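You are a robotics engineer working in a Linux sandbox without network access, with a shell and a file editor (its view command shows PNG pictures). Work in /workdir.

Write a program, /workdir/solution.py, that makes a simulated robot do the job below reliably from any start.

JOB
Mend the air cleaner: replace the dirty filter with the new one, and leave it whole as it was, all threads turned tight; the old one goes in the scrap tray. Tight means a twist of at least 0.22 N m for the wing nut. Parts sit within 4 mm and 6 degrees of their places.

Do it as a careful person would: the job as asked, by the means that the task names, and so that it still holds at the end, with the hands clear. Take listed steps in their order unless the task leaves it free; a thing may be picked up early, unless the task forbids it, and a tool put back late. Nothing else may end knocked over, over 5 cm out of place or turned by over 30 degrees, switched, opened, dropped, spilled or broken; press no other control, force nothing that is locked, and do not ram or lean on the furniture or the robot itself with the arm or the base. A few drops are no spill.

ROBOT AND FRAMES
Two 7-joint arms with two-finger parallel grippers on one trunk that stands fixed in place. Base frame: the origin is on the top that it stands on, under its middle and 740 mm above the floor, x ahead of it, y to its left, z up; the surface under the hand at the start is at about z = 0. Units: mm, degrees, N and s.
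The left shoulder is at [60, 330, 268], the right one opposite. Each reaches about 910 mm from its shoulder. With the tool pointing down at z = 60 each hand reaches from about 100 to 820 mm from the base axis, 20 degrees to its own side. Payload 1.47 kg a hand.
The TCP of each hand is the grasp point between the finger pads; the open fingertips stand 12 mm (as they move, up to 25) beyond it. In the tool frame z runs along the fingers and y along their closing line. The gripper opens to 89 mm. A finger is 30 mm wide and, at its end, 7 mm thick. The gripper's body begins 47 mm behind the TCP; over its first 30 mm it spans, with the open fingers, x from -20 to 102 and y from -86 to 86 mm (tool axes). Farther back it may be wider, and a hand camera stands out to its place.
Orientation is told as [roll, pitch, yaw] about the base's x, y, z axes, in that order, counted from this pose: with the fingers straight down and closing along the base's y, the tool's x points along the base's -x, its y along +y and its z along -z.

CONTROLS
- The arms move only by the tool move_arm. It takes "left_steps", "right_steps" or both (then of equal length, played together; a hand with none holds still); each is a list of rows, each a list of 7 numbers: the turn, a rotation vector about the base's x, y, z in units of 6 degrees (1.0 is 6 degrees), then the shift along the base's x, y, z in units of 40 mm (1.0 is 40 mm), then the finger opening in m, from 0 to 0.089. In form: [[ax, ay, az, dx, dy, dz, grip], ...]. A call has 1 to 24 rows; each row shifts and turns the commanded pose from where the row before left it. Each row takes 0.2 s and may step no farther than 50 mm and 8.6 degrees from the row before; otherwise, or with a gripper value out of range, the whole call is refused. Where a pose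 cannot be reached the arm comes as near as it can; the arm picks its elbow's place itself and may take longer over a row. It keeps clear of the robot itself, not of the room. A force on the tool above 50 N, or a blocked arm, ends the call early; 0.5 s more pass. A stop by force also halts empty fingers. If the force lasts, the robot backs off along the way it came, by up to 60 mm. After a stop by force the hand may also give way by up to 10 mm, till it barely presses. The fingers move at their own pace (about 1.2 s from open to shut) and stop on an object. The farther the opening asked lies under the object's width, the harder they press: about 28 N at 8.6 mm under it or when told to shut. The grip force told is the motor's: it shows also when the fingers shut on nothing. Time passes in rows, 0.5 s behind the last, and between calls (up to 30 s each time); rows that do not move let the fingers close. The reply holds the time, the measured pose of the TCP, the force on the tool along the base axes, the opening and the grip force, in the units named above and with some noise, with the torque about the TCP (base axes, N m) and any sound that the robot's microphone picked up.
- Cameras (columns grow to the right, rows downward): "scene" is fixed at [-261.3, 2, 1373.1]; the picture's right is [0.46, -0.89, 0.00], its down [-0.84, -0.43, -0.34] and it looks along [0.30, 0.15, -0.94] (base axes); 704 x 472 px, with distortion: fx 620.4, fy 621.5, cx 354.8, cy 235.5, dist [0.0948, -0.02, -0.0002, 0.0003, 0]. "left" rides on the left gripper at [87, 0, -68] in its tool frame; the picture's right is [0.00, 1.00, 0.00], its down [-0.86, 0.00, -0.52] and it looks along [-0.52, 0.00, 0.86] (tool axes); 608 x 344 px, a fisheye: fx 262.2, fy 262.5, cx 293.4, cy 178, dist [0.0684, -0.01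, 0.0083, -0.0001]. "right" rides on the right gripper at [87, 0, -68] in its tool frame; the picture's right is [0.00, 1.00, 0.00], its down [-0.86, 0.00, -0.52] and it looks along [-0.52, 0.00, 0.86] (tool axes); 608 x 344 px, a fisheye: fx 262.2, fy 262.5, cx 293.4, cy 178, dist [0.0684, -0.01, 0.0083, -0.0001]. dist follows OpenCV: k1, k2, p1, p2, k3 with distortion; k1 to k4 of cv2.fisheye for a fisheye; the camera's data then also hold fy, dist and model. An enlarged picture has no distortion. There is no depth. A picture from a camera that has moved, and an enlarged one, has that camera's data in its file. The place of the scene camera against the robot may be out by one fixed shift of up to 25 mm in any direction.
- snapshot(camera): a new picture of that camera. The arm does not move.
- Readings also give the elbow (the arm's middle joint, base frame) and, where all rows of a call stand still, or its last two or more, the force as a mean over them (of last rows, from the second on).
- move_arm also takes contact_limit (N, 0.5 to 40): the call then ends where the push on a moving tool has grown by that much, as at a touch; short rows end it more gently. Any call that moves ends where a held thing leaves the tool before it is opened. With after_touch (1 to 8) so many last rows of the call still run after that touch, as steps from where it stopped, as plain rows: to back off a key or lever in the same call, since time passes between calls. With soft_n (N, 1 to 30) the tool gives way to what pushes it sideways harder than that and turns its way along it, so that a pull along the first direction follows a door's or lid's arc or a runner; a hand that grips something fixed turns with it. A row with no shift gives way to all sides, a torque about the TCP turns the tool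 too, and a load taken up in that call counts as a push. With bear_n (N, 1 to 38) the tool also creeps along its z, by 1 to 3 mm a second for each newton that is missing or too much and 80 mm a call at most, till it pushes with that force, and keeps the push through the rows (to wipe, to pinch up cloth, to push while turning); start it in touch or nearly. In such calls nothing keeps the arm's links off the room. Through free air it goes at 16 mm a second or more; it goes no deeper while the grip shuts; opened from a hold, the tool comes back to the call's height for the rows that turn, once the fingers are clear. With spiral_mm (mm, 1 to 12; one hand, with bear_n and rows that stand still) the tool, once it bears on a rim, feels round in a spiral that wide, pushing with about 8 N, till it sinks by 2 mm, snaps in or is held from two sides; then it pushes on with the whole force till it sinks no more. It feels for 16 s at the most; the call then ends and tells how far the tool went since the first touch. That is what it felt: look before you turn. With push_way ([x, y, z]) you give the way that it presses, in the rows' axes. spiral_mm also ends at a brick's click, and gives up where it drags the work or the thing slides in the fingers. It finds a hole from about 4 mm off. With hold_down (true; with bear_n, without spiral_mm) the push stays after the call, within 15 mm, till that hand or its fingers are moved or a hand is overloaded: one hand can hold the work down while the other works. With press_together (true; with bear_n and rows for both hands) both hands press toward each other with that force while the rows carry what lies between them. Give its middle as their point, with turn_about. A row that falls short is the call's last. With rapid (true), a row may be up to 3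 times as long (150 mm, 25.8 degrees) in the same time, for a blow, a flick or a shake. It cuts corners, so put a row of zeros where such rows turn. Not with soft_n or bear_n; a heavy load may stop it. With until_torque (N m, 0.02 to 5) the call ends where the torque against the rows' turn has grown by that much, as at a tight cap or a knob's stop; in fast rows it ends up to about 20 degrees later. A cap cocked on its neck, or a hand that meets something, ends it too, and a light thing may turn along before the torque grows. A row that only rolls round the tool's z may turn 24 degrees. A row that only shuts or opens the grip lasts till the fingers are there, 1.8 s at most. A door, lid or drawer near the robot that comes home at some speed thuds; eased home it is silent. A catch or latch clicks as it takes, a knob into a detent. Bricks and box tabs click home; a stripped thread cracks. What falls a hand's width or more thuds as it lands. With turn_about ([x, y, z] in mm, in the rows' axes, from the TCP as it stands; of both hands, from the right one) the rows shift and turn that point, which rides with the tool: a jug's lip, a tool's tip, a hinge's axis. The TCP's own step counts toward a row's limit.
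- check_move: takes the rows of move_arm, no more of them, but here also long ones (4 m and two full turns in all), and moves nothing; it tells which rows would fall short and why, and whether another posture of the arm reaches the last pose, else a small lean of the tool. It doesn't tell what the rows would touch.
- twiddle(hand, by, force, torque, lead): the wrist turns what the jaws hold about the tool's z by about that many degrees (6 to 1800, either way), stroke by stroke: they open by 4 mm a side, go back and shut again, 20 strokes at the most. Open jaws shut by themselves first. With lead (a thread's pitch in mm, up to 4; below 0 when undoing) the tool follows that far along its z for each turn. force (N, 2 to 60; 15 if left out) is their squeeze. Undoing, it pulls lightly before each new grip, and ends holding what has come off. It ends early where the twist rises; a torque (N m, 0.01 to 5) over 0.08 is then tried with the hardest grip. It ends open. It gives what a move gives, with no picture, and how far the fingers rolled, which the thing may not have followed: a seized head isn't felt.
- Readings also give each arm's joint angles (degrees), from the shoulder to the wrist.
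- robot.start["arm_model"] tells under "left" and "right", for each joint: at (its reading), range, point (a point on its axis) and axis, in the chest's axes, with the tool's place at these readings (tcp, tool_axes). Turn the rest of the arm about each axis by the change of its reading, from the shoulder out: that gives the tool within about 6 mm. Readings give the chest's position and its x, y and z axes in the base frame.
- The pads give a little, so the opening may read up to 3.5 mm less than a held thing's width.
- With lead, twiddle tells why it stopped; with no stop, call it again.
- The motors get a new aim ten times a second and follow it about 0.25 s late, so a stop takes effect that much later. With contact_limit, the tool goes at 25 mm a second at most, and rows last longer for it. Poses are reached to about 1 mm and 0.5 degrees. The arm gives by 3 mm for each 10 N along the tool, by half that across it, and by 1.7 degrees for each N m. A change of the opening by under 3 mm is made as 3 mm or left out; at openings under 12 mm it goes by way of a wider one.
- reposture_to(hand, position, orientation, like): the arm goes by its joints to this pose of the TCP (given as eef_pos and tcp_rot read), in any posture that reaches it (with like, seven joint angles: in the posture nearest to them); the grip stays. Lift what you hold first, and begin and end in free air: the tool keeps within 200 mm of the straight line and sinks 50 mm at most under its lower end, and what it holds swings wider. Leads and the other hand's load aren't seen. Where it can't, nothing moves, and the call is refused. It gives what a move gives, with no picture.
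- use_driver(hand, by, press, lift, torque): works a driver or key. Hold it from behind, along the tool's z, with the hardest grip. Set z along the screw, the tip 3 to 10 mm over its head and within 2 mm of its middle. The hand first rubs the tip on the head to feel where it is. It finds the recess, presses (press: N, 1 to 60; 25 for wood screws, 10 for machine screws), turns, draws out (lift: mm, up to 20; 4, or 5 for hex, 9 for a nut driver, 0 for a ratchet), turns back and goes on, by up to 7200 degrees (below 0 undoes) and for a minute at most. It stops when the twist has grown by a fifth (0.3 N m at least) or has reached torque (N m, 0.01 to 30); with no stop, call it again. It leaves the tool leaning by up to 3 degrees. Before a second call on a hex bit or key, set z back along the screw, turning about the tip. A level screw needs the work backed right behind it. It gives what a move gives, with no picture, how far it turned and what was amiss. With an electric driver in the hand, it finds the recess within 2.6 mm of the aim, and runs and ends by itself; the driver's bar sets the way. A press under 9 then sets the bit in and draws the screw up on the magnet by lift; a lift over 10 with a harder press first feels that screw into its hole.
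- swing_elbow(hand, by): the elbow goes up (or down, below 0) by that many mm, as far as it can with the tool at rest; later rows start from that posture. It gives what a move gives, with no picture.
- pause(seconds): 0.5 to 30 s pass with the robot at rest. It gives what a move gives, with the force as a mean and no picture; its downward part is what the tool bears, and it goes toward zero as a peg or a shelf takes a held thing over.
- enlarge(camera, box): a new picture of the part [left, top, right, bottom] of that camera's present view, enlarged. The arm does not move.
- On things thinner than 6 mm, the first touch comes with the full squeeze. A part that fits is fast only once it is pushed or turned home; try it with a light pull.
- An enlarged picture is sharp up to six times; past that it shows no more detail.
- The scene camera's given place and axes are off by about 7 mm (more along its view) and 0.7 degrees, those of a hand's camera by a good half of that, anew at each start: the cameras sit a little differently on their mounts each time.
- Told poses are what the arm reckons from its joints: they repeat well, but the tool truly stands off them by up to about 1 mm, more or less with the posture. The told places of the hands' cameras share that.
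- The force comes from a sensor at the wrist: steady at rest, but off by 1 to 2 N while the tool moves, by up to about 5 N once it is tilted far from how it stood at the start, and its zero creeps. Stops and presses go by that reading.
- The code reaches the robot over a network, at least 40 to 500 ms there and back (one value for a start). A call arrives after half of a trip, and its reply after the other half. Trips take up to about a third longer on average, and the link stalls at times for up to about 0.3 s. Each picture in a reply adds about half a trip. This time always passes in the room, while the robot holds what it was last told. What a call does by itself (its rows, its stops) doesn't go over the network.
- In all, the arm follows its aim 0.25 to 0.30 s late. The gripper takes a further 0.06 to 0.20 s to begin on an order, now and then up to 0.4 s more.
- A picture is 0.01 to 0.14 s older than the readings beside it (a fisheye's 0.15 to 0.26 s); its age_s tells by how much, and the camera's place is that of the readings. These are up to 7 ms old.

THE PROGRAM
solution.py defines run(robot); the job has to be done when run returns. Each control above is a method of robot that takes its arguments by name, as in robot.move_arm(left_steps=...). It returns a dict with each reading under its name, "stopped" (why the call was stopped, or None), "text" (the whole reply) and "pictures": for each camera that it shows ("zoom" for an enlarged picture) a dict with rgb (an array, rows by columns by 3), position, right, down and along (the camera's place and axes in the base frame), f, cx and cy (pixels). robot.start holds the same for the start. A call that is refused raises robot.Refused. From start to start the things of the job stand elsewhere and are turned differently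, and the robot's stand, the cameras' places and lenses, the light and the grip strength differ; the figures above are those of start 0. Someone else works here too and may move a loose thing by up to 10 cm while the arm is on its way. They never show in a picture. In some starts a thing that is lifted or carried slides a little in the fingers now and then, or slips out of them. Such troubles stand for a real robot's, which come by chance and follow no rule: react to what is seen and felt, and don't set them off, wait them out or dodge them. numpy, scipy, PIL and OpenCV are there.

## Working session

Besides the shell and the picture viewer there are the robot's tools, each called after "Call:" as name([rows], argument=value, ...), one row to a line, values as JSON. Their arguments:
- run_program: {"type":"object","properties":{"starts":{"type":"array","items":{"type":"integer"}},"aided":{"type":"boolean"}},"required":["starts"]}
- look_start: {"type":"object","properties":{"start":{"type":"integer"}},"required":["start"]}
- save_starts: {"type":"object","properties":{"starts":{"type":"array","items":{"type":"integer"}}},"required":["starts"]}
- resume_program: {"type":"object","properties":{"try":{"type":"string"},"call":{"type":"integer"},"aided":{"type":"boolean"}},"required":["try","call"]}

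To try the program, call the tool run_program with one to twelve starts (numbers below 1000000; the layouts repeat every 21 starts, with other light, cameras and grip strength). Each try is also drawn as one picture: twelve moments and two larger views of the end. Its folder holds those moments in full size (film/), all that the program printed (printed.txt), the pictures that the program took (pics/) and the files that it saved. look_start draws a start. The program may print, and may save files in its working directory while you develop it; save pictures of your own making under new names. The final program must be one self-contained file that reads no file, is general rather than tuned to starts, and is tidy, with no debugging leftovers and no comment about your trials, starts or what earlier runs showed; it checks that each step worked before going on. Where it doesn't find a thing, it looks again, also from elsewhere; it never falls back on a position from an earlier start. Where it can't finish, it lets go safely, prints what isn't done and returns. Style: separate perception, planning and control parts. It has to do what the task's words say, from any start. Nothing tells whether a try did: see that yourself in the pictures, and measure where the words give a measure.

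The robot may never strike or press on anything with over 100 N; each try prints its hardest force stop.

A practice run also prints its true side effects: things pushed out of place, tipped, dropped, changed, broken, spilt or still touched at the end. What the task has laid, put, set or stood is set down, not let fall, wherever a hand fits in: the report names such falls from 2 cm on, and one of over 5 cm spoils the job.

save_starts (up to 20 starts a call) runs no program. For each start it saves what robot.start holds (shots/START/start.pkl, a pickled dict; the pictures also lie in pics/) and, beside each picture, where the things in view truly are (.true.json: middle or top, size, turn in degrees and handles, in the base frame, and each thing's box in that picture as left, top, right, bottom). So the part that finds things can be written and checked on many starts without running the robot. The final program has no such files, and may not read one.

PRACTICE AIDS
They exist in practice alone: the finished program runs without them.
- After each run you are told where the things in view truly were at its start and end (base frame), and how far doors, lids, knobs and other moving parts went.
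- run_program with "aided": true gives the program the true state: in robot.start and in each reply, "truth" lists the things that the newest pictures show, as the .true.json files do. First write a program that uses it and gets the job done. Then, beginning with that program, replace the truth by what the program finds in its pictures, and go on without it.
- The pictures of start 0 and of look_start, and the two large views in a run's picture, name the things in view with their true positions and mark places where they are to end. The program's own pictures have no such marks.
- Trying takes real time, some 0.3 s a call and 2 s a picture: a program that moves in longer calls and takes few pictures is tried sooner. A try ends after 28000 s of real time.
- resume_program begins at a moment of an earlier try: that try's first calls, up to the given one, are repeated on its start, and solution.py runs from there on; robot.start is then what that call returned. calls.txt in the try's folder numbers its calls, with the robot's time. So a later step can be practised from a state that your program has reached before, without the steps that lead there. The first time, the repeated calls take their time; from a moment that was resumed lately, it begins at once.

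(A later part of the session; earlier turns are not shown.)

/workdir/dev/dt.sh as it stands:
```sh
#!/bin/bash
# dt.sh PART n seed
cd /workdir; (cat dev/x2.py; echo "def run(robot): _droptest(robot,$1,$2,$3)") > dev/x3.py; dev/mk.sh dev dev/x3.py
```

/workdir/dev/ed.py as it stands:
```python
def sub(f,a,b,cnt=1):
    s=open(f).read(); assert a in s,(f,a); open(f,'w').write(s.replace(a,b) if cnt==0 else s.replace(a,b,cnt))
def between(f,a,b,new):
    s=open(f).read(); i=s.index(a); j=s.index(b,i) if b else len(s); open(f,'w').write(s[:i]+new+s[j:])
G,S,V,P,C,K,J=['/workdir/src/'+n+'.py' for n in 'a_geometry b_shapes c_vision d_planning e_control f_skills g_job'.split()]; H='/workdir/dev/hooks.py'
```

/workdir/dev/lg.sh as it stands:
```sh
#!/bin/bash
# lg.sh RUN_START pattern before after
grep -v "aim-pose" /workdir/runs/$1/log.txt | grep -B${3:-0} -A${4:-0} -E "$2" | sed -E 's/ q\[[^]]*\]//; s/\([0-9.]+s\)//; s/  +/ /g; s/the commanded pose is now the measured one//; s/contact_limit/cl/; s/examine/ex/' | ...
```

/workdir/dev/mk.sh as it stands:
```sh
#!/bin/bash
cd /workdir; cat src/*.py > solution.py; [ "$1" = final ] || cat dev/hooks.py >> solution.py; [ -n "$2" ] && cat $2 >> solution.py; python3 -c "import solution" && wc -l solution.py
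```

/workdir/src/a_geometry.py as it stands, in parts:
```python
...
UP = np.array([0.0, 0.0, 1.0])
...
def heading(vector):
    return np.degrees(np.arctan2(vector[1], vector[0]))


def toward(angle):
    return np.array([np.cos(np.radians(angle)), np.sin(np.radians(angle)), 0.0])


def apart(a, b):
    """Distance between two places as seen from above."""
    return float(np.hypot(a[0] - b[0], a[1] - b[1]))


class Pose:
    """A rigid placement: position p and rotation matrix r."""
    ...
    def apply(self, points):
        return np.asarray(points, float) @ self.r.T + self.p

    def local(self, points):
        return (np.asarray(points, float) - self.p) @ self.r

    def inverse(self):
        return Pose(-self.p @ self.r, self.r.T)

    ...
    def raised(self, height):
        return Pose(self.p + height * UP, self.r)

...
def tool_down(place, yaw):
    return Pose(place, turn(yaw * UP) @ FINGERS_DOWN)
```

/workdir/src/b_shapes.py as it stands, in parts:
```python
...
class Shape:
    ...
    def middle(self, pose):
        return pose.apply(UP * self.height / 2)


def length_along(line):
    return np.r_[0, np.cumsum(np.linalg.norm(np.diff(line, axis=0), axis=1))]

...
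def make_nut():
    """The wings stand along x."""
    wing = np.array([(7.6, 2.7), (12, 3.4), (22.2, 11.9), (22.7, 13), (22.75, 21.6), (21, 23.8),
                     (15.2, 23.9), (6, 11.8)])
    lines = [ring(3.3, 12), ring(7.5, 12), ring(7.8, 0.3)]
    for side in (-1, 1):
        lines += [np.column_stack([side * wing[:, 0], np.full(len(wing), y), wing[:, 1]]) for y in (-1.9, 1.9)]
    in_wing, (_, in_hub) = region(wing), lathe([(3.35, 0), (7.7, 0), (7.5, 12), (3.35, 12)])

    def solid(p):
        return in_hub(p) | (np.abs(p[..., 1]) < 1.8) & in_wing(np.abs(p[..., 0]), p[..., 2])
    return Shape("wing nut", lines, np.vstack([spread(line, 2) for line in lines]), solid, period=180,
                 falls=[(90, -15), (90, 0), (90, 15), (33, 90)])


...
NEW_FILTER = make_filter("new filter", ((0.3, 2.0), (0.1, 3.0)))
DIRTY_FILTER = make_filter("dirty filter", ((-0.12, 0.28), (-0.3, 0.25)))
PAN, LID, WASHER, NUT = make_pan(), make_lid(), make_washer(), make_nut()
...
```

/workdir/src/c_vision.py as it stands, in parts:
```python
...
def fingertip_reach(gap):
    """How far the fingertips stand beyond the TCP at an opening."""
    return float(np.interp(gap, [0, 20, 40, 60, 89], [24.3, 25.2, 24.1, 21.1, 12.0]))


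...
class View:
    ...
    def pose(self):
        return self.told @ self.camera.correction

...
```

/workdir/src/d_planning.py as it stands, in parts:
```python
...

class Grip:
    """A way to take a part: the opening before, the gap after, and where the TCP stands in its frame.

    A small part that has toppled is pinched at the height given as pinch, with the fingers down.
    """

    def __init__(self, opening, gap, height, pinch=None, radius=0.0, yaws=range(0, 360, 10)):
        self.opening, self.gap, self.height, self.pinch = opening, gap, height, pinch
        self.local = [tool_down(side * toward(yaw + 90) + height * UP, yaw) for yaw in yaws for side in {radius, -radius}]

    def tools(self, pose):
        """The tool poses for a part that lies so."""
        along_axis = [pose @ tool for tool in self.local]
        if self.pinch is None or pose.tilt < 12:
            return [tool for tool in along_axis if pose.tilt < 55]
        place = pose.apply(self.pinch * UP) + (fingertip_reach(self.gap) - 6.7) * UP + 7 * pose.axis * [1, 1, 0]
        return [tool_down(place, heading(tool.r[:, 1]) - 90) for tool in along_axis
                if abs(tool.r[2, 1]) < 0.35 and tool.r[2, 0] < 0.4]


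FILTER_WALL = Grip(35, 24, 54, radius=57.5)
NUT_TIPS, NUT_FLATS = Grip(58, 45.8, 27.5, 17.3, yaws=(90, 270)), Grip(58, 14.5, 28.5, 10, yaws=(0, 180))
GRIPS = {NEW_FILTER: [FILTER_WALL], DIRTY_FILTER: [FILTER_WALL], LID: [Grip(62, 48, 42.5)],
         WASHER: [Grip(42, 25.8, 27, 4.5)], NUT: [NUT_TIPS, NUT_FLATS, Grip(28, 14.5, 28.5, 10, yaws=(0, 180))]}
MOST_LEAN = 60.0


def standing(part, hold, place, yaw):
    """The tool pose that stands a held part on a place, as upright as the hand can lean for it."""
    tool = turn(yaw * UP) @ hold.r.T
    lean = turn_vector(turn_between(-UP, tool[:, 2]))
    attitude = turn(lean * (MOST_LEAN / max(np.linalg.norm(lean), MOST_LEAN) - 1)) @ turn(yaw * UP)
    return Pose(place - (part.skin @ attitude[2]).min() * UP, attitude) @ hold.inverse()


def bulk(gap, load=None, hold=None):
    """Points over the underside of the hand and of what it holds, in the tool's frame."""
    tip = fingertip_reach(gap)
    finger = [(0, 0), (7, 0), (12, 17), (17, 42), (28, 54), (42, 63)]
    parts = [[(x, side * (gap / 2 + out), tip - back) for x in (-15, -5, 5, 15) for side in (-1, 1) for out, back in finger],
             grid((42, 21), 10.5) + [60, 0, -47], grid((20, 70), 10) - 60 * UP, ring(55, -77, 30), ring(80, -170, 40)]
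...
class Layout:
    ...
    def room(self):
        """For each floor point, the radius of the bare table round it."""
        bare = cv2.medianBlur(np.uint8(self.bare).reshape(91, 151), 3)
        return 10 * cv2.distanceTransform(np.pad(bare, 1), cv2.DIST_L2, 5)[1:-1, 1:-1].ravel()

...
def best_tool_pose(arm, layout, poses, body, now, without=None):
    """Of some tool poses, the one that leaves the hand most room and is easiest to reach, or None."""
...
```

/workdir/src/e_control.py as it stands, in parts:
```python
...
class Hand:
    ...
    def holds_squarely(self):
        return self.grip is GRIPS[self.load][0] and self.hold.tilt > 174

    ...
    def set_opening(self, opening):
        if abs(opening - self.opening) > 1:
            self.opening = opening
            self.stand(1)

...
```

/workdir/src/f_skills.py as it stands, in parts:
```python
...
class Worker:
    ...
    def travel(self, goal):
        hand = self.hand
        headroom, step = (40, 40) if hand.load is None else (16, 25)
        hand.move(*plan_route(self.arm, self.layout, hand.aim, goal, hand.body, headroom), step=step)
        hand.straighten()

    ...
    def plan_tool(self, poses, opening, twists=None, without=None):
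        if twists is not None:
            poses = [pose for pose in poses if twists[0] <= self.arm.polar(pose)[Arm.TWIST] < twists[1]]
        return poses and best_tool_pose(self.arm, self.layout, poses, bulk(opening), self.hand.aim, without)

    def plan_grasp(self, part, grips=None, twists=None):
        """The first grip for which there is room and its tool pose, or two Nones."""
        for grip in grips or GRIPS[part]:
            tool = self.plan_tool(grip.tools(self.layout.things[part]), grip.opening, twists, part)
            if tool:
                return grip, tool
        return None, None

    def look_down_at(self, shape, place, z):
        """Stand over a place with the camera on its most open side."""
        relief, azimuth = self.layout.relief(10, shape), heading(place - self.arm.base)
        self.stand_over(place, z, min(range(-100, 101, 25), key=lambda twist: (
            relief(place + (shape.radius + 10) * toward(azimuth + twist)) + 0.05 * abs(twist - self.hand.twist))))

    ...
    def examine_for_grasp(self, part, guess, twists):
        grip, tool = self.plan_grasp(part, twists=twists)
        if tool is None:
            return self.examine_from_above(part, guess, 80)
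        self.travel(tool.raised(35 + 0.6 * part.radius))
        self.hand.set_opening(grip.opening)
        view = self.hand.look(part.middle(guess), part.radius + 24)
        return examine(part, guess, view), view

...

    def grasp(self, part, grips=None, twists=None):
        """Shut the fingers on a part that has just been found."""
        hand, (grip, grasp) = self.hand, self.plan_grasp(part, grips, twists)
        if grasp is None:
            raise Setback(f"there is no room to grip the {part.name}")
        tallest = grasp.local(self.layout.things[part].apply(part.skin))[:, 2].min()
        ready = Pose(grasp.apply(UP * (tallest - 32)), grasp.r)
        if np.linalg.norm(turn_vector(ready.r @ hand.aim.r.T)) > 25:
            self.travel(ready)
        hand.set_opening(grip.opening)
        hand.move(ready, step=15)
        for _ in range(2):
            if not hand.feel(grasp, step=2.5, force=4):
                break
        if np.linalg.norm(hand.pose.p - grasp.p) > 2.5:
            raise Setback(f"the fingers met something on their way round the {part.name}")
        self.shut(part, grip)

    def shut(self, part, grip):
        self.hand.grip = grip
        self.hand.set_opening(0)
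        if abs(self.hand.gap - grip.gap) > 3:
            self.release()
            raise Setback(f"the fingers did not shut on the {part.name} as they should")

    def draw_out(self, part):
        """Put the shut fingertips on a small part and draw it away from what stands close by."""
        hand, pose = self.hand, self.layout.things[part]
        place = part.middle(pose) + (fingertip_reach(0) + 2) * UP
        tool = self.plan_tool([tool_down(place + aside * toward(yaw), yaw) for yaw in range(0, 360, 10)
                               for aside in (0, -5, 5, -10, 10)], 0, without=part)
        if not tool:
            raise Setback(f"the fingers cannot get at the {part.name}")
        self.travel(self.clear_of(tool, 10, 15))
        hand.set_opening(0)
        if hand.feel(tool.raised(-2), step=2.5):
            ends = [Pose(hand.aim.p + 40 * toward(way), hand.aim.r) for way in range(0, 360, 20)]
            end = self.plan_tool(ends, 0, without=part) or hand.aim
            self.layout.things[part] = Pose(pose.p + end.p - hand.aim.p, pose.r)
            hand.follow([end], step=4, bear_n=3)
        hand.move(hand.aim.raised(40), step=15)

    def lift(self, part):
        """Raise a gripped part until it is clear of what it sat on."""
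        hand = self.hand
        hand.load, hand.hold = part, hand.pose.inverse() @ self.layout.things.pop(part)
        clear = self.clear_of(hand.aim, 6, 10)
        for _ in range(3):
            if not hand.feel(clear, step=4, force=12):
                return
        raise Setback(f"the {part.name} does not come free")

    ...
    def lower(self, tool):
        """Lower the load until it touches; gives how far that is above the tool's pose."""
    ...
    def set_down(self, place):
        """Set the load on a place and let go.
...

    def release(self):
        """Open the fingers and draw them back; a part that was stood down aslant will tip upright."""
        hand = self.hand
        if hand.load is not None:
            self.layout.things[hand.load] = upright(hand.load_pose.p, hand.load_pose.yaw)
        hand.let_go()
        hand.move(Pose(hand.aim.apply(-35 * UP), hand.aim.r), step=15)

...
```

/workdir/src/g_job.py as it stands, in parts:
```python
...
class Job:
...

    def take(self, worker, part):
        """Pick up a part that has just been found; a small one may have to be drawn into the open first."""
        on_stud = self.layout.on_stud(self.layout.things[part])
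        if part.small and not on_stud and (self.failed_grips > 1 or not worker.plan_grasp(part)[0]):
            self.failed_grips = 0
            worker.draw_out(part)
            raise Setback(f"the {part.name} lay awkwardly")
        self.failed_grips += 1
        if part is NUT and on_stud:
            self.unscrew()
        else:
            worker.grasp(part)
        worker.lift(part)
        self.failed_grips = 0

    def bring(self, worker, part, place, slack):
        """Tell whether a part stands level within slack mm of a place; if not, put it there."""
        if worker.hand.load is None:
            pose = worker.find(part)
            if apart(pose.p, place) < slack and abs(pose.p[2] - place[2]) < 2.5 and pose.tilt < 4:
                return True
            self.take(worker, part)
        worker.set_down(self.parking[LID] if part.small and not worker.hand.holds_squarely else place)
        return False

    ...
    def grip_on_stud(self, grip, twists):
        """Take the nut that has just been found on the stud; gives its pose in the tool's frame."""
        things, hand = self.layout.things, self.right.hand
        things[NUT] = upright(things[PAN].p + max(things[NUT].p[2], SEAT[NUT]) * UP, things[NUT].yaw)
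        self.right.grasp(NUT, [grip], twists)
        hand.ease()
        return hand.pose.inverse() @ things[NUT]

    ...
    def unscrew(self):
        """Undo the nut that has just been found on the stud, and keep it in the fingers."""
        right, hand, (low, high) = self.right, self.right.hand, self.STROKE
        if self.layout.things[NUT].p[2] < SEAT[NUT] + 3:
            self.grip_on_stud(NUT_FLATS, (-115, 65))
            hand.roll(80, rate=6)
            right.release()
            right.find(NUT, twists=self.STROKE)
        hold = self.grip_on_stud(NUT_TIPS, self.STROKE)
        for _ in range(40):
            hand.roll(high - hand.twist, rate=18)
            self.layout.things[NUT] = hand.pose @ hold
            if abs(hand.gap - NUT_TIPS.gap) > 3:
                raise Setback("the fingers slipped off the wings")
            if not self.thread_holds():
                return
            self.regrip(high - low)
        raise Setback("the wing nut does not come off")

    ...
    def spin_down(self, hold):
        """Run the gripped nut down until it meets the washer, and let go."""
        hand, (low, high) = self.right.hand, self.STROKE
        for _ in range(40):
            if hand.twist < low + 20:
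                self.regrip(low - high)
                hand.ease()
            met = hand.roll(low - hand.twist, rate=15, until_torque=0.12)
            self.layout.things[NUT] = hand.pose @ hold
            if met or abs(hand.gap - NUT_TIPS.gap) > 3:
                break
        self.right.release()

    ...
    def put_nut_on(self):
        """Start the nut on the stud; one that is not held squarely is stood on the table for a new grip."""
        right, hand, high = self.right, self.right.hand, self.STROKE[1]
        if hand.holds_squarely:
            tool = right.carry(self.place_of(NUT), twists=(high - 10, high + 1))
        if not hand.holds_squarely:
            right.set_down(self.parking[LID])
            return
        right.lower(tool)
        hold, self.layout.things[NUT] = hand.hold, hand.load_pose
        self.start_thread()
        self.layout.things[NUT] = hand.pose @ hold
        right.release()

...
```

```bash
cd /workdir; dev/lg.sh 026_start19 "slipped off" 16 12 170 | head -64
```

```text
 #619 r 3 p[156.1, 170.1, 230.0] r[0.0, 0.4, -0.6] F[0.0, -0.1, 0.2] T0.01 g0.0 
 #620 r 1 p[156.8, 169.4, 229.8] r[0.0, 0.4, -0.6] F[0.0, -0.1, 0.2] T0.01 g0.0 
LANDED ([157.0, 170.0, 113.0], 0, -90.0, [101.0, 125.0])
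 @622 sweep wing nut: [155.2 170.9 103.1] tilt 0.7 yaw 91 q 0.79 / [126.8 175.7 96.9] tilt 89.6 yaw 79 q 0.45 TRUE [157.0, 170.0, 113.0] z[101.0, 125.0] tilt 0 yaw -90.0
 #623 r 3 p[154.9, 170.7, 179.9] r[0.1, -0.5, 0.5] F[0.1, 0.0, 0.5] T0.01 g0.0 
 #624 r 1 p[154.8, 170.5, 179.5] r[0.2, -0.5, 0.6] F[0.0, 0.1, 0.5] T0.01 g58.0 
 @626 ex wing nut: [156.2 170.7 101.5] tilt 0.0 yaw 90 q 0.65 TRUE [157.0, 170.0, 113.0] z[101.0, 125.0] tilt 0 yaw -90.0
 #627 r 24 p[155.0, 170.7, 188.4] r[0.1, 0.4, -133.0] F[0.3, 0.0, 0.5] T0.0 g58.0 
 #628 r 9 p[154.8, 171.1, 159.3] r[0.1, 0.4, -179.5] F[0.2, -0.5, 0.6] T0.01 g58.0 
 #629 r 1 p[156.2, 171.3, 159.0] r[-0.3, -0.3, 180.0] F[0.1, 0.0, 0.5] T0.01 g58.0 
 #630 r 12 {'cl': 4} p[156.4, 170.5, 129.7] r[-0.2, -0.3, 180.0] F[0.2, 0.0, 0.2] T0.01 g58.0 
 #631 r 1 p[156.2, 170.2, 129.8] r[0.0, -0.3, -180.0] F[-1.1, -4.1, 2.0] T-0.01 g45.6 
 #632 r 3 p[156.2, 170.2, 129.8] r[0.0, -0.3, -180.0] F[-1.3, -4.4, 2.1] T-0.01 g45.6 
 #633 r 1 p[156.2, 170.1, 129.8] r[-0.1, -0.3, -180.0] F[-0.1, -0.5, 0.5] T0.0 g45.6 
 #634 r 3 p[156.2, 170.1, 129.8] r[-0.1, -0.3, -180.0] F[0.1, -0.3, 0.6] T0.01 g45.6 
 #635 r 10 p[157.0, 170.3, 130.7] r[0.2, -0.2, -112.9] F[1.3, -0.3, 0.7] T0.01 g15.6 stopped in row 4 (right hand): the held thing left the tool; 
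 the fingers slipped off the wings; trying again
 #636 r 3 p[157.0, 170.3, 130.7] r[0.2, -0.1, -112.9] F[0.5, -0.1, 0.6] T0.02 g15.2 
 #637 r 1 p[156.9, 170.4, 130.6] r[0.1, -0.1, -112.9] F[0.0, 0.1, 0.4] T0.01 g57.6 
 #638 r 2 p[156.9, 170.3, 150.6] r[0.1, -0.1, -112.9] F[0.1, -0.1, 0.3] T0.01 g57.6 
 #639 r 3 p[155.7, 170.9, 180.3] r[0.2, 0.0, -112.8] F[0.2, -0.3, 0.5] T0.01 g57.6 
 @641 ex wing nut: [156.2 171.6 101.7] tilt 0.0 yaw -99 q 0.83 TRUE [157.0, 170.0, 113.0] z[101.0, 125.0] tilt 0 yaw -99.0
 #642 r 20 p[156.0, 171.2, 157.1] r[-0.1, -0.1, -9.1] F[-0.1, 0.0, 0.0] T0.02 g57.6 
 #643 r 12 {'cl': 4} p[155.8, 171.2, 127.9] r[-0.1, -0.1, -9.1] F[0.1, -0.1, 0.4] T0.02 g57.6 
 #644 r 1 p[156.2, 170.4, 127.8] r[-0.2, -0.1, -9.1] F[-0.1, -0.2, 0.6] T0.02 g45.6 
 #645 r 3 p[156.2, 170.4, 127.8] r[-0.2, -0.1, -9.1] F[0.0, -0.2, 0.5] T0.02 g45.6 
 #646 r 1 p[156.2, 170.3, 127.9] r[-0.3, -0.1, -1.2] F[0.9, -3.2, 1.8] T-0.03 g45.6 
 #647 r 3 p[156.2, 170.3, 127.9] r[-0.3, -0.1, -1.2] F[0.8, -3.2, 1.7] T-0.02 g45.6 
 #648 r 1 p[156.2, 170.3, 127.9] r[-0.3, -0.1, -1.2] F[1.8, -1.0, -6.1] T0.01 g45.6 
--
 #890 r 3 p[156.6, 169.9, 229.8] r[0.1, -0.1, -0.7] F[0.0, 0.2, -0.1] T0.01 g0.0 
 #891 r 1 p[157.9, 169.0, 229.7] r[0.1, -0.1, -0.7] F[-0.1, 0.1, 0.0] T0.01 g0.0 
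LANDED ([157.0, 170.0, 113.0], 0, 90.0, [101.0, 125.0])
 @893 sweep wing nut: [155.4 171. 103.4] tilt 0.9 yaw 90 q 0.77 / [126.8 177.2 101.5] tilt 86.6 yaw 75 q 0.43 TRUE [157.0, 170.0, 113.0] z[101.0, 125.0] tilt 0 yaw 90.0
 #894 r 3 p[154.7, 170.4, 179.5] r[-0.2, -0.9, 0.5] F[0.1, 0.3, 0.0] T0.01 g0.0 
 #895 r 1 p[155.1, 170.3, 179.6] r[-0.1, -0.9, 0.5] F[0.0, 0.1, 0.2] T0.01 g58.0 
 @897 ex wing nut: [155.9 170.5 101.3] tilt 0.0 yaw 90 q 0.64 TRUE [157.0, 170.0, 113.0] z[101.0, 125.0] tilt 0 yaw 90.0
 #898 r 24 p[154.7, 171.1, 188.3] r[0.3, -0.1, -133.3] F[0.0, 0.1, 0.0] T0.01 g58.0 
 #899 r 9 p[155.3, 170.9, 159.7] r[0.3, 0.0, -179.6] F[0.0, 0.2, -0.3] T0.01 g58.0 
 #900 r 1 p[156.4, 171.1, 159.1] r[-0.2, -0.2, 179.9] F[0.1, 0.1, 0.3] T0.01 g58.0 
 #901 r 12 {'cl': 4} p[155.9, 171.2, 130.1] r[-0.1, -0.2, 180.0] F[0.0, 0.2, 0.0] T0.01 g58.0 
 #902 r 1 p[155.8, 170.3, 130.0] r[0.0, 0.1, 180.0] F[-1.1, -3.9, 2.0] T0.0 g45.6 
 #903 r 3 p[155.8, 170.3, 130.0] r[0.0, 0.2, 180.0] F[-1.1, -4.1, 1.9] T0.0 g45.6 
 #904 r 1 p[155.8, 170.2, 130.0] r[0.0, 0.2, 180.0] F[0.1, -0.3, 0.3] T0.01 g45.6 
 #905 r 3 p[155.8, 170.2, 130.0] r[0.0, 0.2, 180.0] F[0.2, -0.1, 0.4] T0.01 g45.6 
 #906 r 10 p[157.0, 170.3, 130.5] r[-0.2, 0.1, -119.9] F[1.7, -1.3, 0.0] T0.01 g15.6 stopped in row 4 (right hand): the held thing left the tool; 
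 the fingers slipped off the wings; trying again
 #907 r 3 p[156.9, 170.3, 130.5] r[-0.1, 0.1, -119.9] F[0.2, 0.0, 0.1] T0.05 g15.6 
 #908 r 1 p[156.8, 170.3, 130.5] r[-0.1, 0.1, -119.9] F[0.0, 0.1, 0.1] T0.01 g58.0 
 #909 r 2 p[156.9, 170.1, 150.9] r[-0.1, 0.1, -119.9] F[0.1, 0.0, 0.0] T0.01 g58.0 
 #910 r 3 p[156.2, 171.2, 180.3] r[-0.1, 0.2, -119.9] F[0.2, 0.5, 0.5] T0.02 g58.0 
 @912 ex wing nut: [156.2 171.6 101.7] tilt 0.0 yaw -100 q 0.81 TRUE [157.0, 170.0, 113.0] z[101.0, 125.0] tilt 0 yaw 80.0
 #913 r 21 p[156.1, 170.7, 156.9] r[0.0, 0.0, -10.0] F[-0.1, 0.0, 0.2] T0.02 g58.0 
 #914 r 12 {'cl': 4} p[156.5, 171.4, 128.1] r[0.0, 0.0, -10.0] F[0.1, 0.1, 0.2] T0.0 g58.0 
 #915 r 1 p[156.2, 170.5, 128.1] r[-0.3, 0.0, -10.1] F[-0.8, -4.0, 1.7] T0.0 g45.6 
 #916 r 3 p[156.2, 170.5, 128.1] r[-0.3, 0.0, -10.1] F[-0.9, -4.0, 1.9] T-0.01 g45.6 
 #917 r 1 p[156.1, 170.4, 128.1] r[-0.2, 0.0, -10.1] F[0.1, -0.4, 0.5] T0.01 g45.6 
 #918 r 3 p[156.1, 170.4, 128.1] r[-0.2, 0.0, -10.1] F[0.1, -0.3, 0.3] T0.01 g45.6 
 #919 r 1 p[156.1, 170.2, 128.1] r[-0.2, 0.0, -0.9] F[0.1, 0.4, -0.1] T0.01 g45.6 
```

```bash
cd /workdir; cat > /tmp/e.py <<'E'
exec(open('/workdir/dev/ed.py').read())
sub(S,"falls=[(90, -15), (90, 0), (90, 15), (33, 90)])","falls=[(90, 0), (113, 0), (33, 90)])")
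between(P,"class Grip:","def standing(",'''class Grip:
    """A way to take a part: the opening before, the gap after, and where the TCP stands in its frame.

    A small part that has toppled is pinched at the height given as pinch, with the fingers
    down and the camera on the side from which the hand can lean to right it.
    """

    def __init__(self, opening, gap, height, pinch=None, radius=0.0, yaws=range(0, 360, 10)):
        self.opening, self.gap, self.height, self.pinch = opening, gap, height, pinch
        self.local = [tool_down(side * toward(yaw + 90) + height * UP, yaw)
                      for yaw in yaws for side in {radius, -radius}]

    def fits(self, gap):
        return abs(gap - self.gap) <= 3

    def tools(self, part, pose):
        """The tool poses for a part that lies so."""
        along_axis = [pose @ tool for tool in self.local]
        if self.pinch is None or pose.tilt < 12:
            return along_axis if pose.tilt < 55 else []
        place = pose.apply(self.pinch * UP) + 7 * pose.axis * [1, 1, 0]
        place[2] = max(place[2] - 6.7, part.lowest(pose) + 1.5) + fingertip_reach(self.gap)
        return [tool_down(place, heading(tool.r[:, 1]) - 90) for tool in along_axis
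                if abs(tool.r[2, 1]) < 0.35 and tool.r[2, 0] < 0.4]


class RoughGrip(Grip):
    """Any hold from above on a small part, good only for moving it to where there is room."""

    def __init__(self, opening):
        super().__init__(opening, 14.5, 27)

    def fits(self, gap):
        return gap > 4

    def tools(self, part, pose):
        skin = pose.apply(part.skin)
        place = np.r_[skin[:, :2].mean(axis=0), part.lowest(pose) + self.height]
        tools = [tool_down(place + aside * toward(yaw), yaw) for yaw in range(0, 360, 10) for aside in (0, -8, 8)]
        return [tool for tool in tools if np.abs(tool.local(skin)[:, 1]).max() < self.opening / 2 - 3]


FILTER_WALL, LID_KNOB, WASHER_RIM = Grip(35, 24, 54, radius=57.5), Grip(62, 48, 42.5), Grip(42, 25.8, 27, 4.5)
NUT_TIPS, NUT_FLATS = Grip(58, 45.8, 27.5, 17.3, yaws=(90, 270)), Grip(58, 14.5, 28.5, yaws=(0, 180))
PROPER_GRIP = {NEW_FILTER: FILTER_WALL, DIRTY_FILTER: FILTER_WALL, LID: LID_KNOB, WASHER: WASHER_RIM, NUT: NUT_TIPS}
ROUGH_GRIPS = [RoughGrip(opening) for opening in (56, 44, 35, 26)]
MOST_LEAN = 60.0


''')
sub(P,"Pose(place - (part.skin @ attitude[2]).min() * UP, attitude) @ hold.inverse()","Pose(place - part.lowest(Pose(np.zeros(3), attitude)) * UP, attitude) @ hold.inverse()")
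sub(S,"""        return pose.apply(UP * self.height / 2)
""","""        return pose.apply(UP * self.height / 2)

    def lowest(self, pose):
        return pose.apply(self.skin)[:, 2].min()
""")
sub(C,"self.grip is GRIPS[self.load][0] and","self.grip is PROPER_GRIP[self.load] and")
between(K,"    def plan_grasp(","    def look_down_at(",'''    def plan_grasp(self, part, grip, twists=None):
        """The tool pose for a grip on a part, or None if there is no room for it."""
        return self.plan_tool(grip.tools(part, self.layout.things[part]), grip.opening, twists, part)

''')
sub(K,"        return poses and best_tool_pose(self.arm, self.layout, poses, bulk(opening), self.hand.aim, without)","        return best_tool_pose(self.arm, self.layout, poses, bulk(opening), self.hand.aim, without) if poses else None")
sub(K,"""        grip, tool = self.plan_grasp(part, twists=twists)
""","""        tool = self.plan_grasp(part, PROPER_GRIP[part], twists)
""")
sub(K,"""        self.hand.set_opening(grip.opening)
        view""","""        self.hand.set_opening(PROPER_GRIP[part].opening)
        view""")
sub(K,"def grasp(self, part, grips=None, twists=None):","def grasp(self, part, grip, twists=None):")
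sub(K,"hand, (grip, grasp) = self.hand, self.plan_grasp(part, grips, twists)","hand, grasp = self.hand, self.plan_grasp(part, grip, twists)")
sub(K,"if abs(self.hand.gap - grip.gap) > 3:","if not grip.fits(self.hand.gap):")
between(K,"    def draw_out(","    def lift(","")
sub(K,"""        hand.load, hand.hold = part, hand.pose.inverse() @ self.layout.things.pop(part)
""","""        hand.load, hand.hold = part, hand.pose.inverse() @ self.layout.things.pop(part)
        if hand.grip in ROUGH_GRIPS:
            hand.hold = tool_down(hand.grip.height * UP, 0).inverse()
""")
sub(K,"""    def release(self):""","""    def lay_aside(self, place):
        \"\"\"Put down a part that is not held squarely, so that the next grip on it is better.\"\"\"
        hand = self.hand
        if hand.grip not in ROUGH_GRIPS:
            return self.set_down(place)
        twist = hand.twist - np.copysign(60, hand.twist)
        tool = self.arm.pose(heading(place - self.arm.base), apart(place, self.arm.base), hand.grip.height, twist)
        self.travel(tool.raised(20))
        self.lower(tool)
        self.release()

    def release(self):""")
between(J,"    def take(self, worker, part):","    def bring(","""    def take(self, worker, part):
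        \"\"\"Pick up a part that has just been found; a small one roughly, where the proper grip will not do.\"\"\"
        on_stud, grips = self.layout.on_stud(self.layout.things[part]), [PROPER_GRIP[part]]
        if part.small and not on_stud:
            grips = grips + ROUGH_GRIPS if self.failed_grips % 3 < 2 else ROUGH_GRIPS
        self.failed_grips += 1
        if part is NUT and on_stud:
            self.unscrew()
        else:
            worker.grasp(part, next((grip for grip in grips if worker.plan_grasp(part, grip)), grips[0]))
        worker.lift(part)
        self.failed_grips = 0

""")
sub(J,"""        worker.set_down(self.parking[LID] if part.small and not worker.hand.holds_squarely else place)
""","""        if part.small and not worker.hand.holds_squarely:
            worker.lay_aside(self.parking[LID])
        else:
            worker.set_down(place)
""")
sub(J,"""            right.set_down(self.parking[LID])
            return
""","""            return right.lay_aside(self.parking[LID])
""")
sub(J,"self.right.grasp(NUT, [grip], twists)","self.right.grasp(NUT, grip, twists)")
sub(J,"if abs(hand.gap - NUT_TIPS.gap) > 3:","if not NUT_TIPS.fits(hand.gap):")
sub(J,"if met or abs(hand.gap - NUT_TIPS.gap) > 3:","if met or not NUT_TIPS.fits(hand.gap):")
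E
python3 /tmp/e.py; grep -n "GRIPS\b" src/*.py | grep -v ROUGH; dev/dt.sh NUT 4 1
```

```text
1656 solution.py
```

Call:
run_program(starts=[13,19,20,3,8], aided=true)

```text
start 13: the program ran to its end; ended at 1102 s after 622 calls; force stops 0; side effects: none; picture: runs/027_start13/film.png
truly, at the start (base frame, mm): new filter middle [230.0, 465.0, 25.0], turned -79.0 degrees; air cleaner lid middle [157.0, 170.0, 71.0], turned -90.0 degrees; sealing washer middle [157.0, 170.0, 91.0], turned -90.0 degrees; wing nut middle [157.0, 170.0, 107.0], turned -90.0 degrees; cleaner scrap top [217.0, -110.0, 4.0], turned -90.0 degrees; air cleaner leaflet middle [464.0, 257.0, 133.0], turned -100.0 degrees; scrap tray middle [217.0, -110.0, 20.0], turned -90.0 degrees
truly, at the end (base frame, mm): new filter middle [230.0, 465.0, 25.0], turned -79.0 degrees; air cleaner lid middle [157.0, 170.0, 71.0], turned -90.0 degrees; sealing washer middle [157.0, 170.0, 91.0], turned -89.0 degrees; wing nut middle [371.0, -270.0, 12.0], turned -160.0 degrees; cleaner scrap top [217.0, -110.0, 4.0], turned -90.0 degrees; scrap tray middle [217.0, -110.0, 20.0], turned -90.0 degrees
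drops 8

start 19: the program ran to its end; ended at 1026 s after 607 calls; force stops 0; side effects: none; picture: runs/027_start19/film.png
truly, at the start (base frame, mm): new filter middle [208.0, 470.0, 25.0], turned -137.0 degrees; air cleaner lid middle [157.0, 170.0, 71.0], turned -90.0 degrees; sealing washer middle [157.0, 170.0, 91.0], turned -90.0 degrees; wing nut middle [157.0, 170.0, 107.0], turned -90.0 degrees; cleaner scrap top [217.0, -110.0, 4.0], turned -90.0 degrees; air cleaner leaflet middle [510.0, 67.0, 133.0], turned -96.0 degrees; scrap tray middle [217.0, -110.0, 20.0], turned -90.0 degrees
truly, at the end (base frame, mm): new filter middle [208.0, 470.0, 25.0], turned -137.0 degrees; air cleaner lid middle [157.0, 169.0, 71.0], turned -92.0 degrees; sealing washer middle [157.0, 170.0, 91.0], turned -86.0 degrees; wing nut middle [311.0, 169.0, 12.0], turned -69.0 degrees; cleaner scrap top [217.0, -110.0, 4.0], turned -90.0 degrees; air cleaner leaflet middle [510.0, 67.0, 133.0], turned -96.0 degrees; scrap tray middle [217.0, -110.0, 20.0], turned -90.0 degrees
drops 8

start 20: the program ran to its end; ended at 1843 s after 890 calls; force stops 0; side effects: none; picture: runs/027_start20/film.png
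truly, at the start (base frame, mm): new filter middle [270.0, 377.0, 25.0], turned -49.0 degrees; air cleaner lid middle [157.0, 170.0, 71.0], turned -90.0 degrees; sealing washer middle [157.0, 170.0, 91.0], turned -90.0 degrees; wing nut middle [157.0, 170.0, 107.0], turned -90.0 degrees; cleaner scrap top [217.0, -110.0, 4.0], turned -90.0 degrees; air cleaner leaflet middle [526.0, 161.0, 133.0], turned -92.0 degrees; scrap tray middle [217.0, -110.0, 20.0], turned -90.0 degrees
truly, at the end (base frame, mm): new filter middle [270.0, 377.0, 25.0], turned -49.0 degrees; air cleaner lid middle [156.0, 170.0, 71.0], turned -89.0 degrees; sealing washer middle [156.0, 170.0, 91.0], turned -88.0 degrees; wing nut middle [309.0, 171.0, 12.0], turned -80.0 degrees; cleaner scrap top [217.0, -110.0, 4.0], turned -90.0 degrees; air cleaner leaflet middle [526.0, 161.0, 133.0], turned -92.0 degrees; scrap tray middle [217.0, -110.0, 20.0], turned -90.0 degrees
drops 7

start 3: the program ran to its end; ended at 1090 s after 648 calls; force stops 0; side effects: none; picture: runs/027_start3/film.png
truly, at the start (base frame, mm): new filter middle [237.0, 457.0, 25.0], turned 104.0 degrees; air cleaner lid middle [157.0, 170.0, 71.0], turned -90.0 degrees; sealing washer middle [157.0, 170.0, 91.0], turned -90.0 degrees; wing nut middle [157.0, 170.0, 107.0], turned -90.0 degrees; cleaner scrap top [217.0, -110.0, 4.0], turned -90.0 degrees; air cleaner leaflet middle [464.0, 213.0, 133.0], turned -95.0 degrees
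truly, at the end (base frame, mm): new filter middle [237.0, 457.0, 25.0], turned 104.0 degrees; air cleaner lid middle [157.0, 170.0, 71.0], turned -90.0 degrees; sealing washer middle [157.0, 170.0, 91.0], turned -89.0 degrees; wing nut middle [351.0, -290.0, 12.0], turned 40.0 degrees; cleaner scrap top [217.0, -110.0, 4.0], turned -90.0 degrees; scrap tray middle [217.0, -110.0, 20.0], turned -90.0 degrees
drops 8

start 8: the program ran to its end; ended at 1106 s after 682 calls; force stops 0; side effects: none; picture: runs/027_start8/film.png
truly, at the start (base frame, mm): new filter middle [253.0, 545.0, 25.0], turned -73.0 degrees; air cleaner lid middle [157.0, 170.0, 71.0], turned -90.0 degrees; sealing washer middle [157.0, 170.0, 91.0], turned -90.0 degrees; wing nut middle [157.0, 170.0, 107.0], turned -90.0 degrees; cleaner scrap top [217.0, -110.0, 4.0], turned -90.0 degrees; air cleaner leaflet middle [492.0, 261.0, 133.0], turned -89.0 degrees; scrap tray middle [217.0, -110.0, 20.0], turned -90.0 degrees
truly, at the end (base frame, mm): new filter middle [253.0, 545.0, 25.0], turned -73.0 degrees; air cleaner lid middle [157.0, 170.0, 71.0], turned -90.0 degrees; sealing washer middle [157.0, 170.0, 91.0], turned -89.0 degrees; wing nut middle [311.0, 171.0, 12.0], turned -110.0 degrees; cleaner scrap top [217.0, -110.0, 4.0], turned -90.0 degrees; air cleaner leaflet middle [492.0, 261.0, 133.0], turned -89.0 degrees; scrap tray middle [217.0, -110.0, 20.0], turned -90.0 degrees
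drops 8
```

```bash
cd /workdir; for s in 13 19 20 3 8; do echo "== $s"; dev/lg.sh 027_start$s "DROP|LANDED|RECOVERED|trying again|Stopped" 0 0 120 | grep -v '^--' | grep -v -E "injected|DROP|RECOVERED" | sed 's/; trying again//' | tr '\n' ';' | sed 's/LANDED/\nL/g'; echo; done
```

```text
== 13

L ([380.0, -154.0, 12.0], 0, 39.0, [0.0, 24.0]);
L ([378.0, -232.0, 12.0], 0, 27.0, [0.0, 24.0]);
L ([360.0, -11.0, 7.0], 90, 97.0, [0.0, 14.0]);
L ([380.0, -153.0, 12.0], 0, -141.0, [0.0, 24.0]);
L ([378.0, -234.0, 12.0], 0, -153.0, [0.0, 24.0]);
L ([381.0, -174.0, 12.0], 0, -144.0, [0.0, 24.0]);
L ([378.0, -134.0, 12.0], 0, -141.0, [0.0, 24.0]);
L ([262.0, 91.0, 12.0], 0, -105.0, [0.0, 24.0]);
== 19

L ([293.0, 173.0, 12.0], 0, 91.0, [0.0, 24.0]);
L ([285.0, 173.0, 12.0], 0, 134.0, [0.0, 24.0]); the fingers did not shut on the wing nut as they should;
L ([235.0, 225.0, 80.0], 0, -162.0, [68.0, 92.0]);
L ([311.0, 168.0, 12.0], 0, 104.0, [0.0, 24.0]);
L ([205.0, 176.0, 80.0], 0, -151.0, [68.0, 92.0]);
L ([278.0, 173.0, 12.0], 0, 143.0, [0.0, 24.0]);
L ([400.0, -277.0, 12.0], 0, -173.0, [0.0, 24.0]);
L ([157.0, 170.0, 113.0], 0, -90.0, [101.0, 125.0]);
== 20

L ([192.0, 154.0, 75.0], 90, -96.0, [68.0, 82.0]);
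L ([283.0, 173.0, 12.0], 0, -43.0, [0.0, 24.0]); the wing nut left the fingers;
L ([284.0, 173.0, 12.0], 0, -42.0, [0.0, 24.0]);
L ([311.0, 53.0, 7.0], 90, 22.0, [0.0, 14.0]); the wing nut left the fingers;
L ([218.0, 184.0, 75.0], 90, -47.0, [68.0, 82.0]); the wing nut left the fingers;
L ([196.0, 173.0, 80.0], 0, -132.0, [68.0, 92.0]);
L ([201.0, 191.0, 75.0], 90, -119.0, [68.0, 82.0]); the wing nut left the fingers; the wing nut left the fingers; the wing nut left the fingers; the wing nut left the fingers;
== 3

L ([349.0, -288.0, 12.0], 0, -158.0, [0.0, 24.0]);
L ([361.0, -112.0, 12.0], 0, -133.0, [0.0, 24.0]);
L ([362.0, -237.0, 12.0], 0, -76.0, [0.0, 24.0]);
L ([200.0, 140.0, 80.0], 0, 84.0, [68.0, 92.0]);
L ([356.0, -86.0, 12.0], 0, 53.0, [0.0, 24.0]);
L ([354.0, -264.0, 12.0], 0, -156.0, [0.0, 24.0]);
L ([365.0, -134.0, 7.0], 90, -169.0, [0.0, 14.0]);
L ([362.0, -114.0, 12.0], 0, 47.0, [0.0, 24.0]);
== 8

L ([251.0, 178.0, 80.0], 0, -36.0, [68.0, 92.0]);
L ([157.0, 170.0, 113.0], 0, 89.0, [101.0, 125.0]); the fingers slipped off the wings;
L ([260.0, 234.0, 7.0], 90, -51.0, [-2.0, 17.0]);
L ([157.0, 170.0, 113.0], 0, -89.0, [101.0, 125.0]); the fingers slipped off the wings;
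L ([285.0, 174.0, 12.0], 0, -106.0, [0.0, 24.0]);
L ([168.0, 172.0, 107.0], 0, 76.0, [95.0, 119.0]);
L ([205.0, 163.0, 75.0], 90, 70.0, [68.0, 82.0]);
L ([231.0, 176.0, 80.0], 0, -100.0, [68.0, 92.0]);
```

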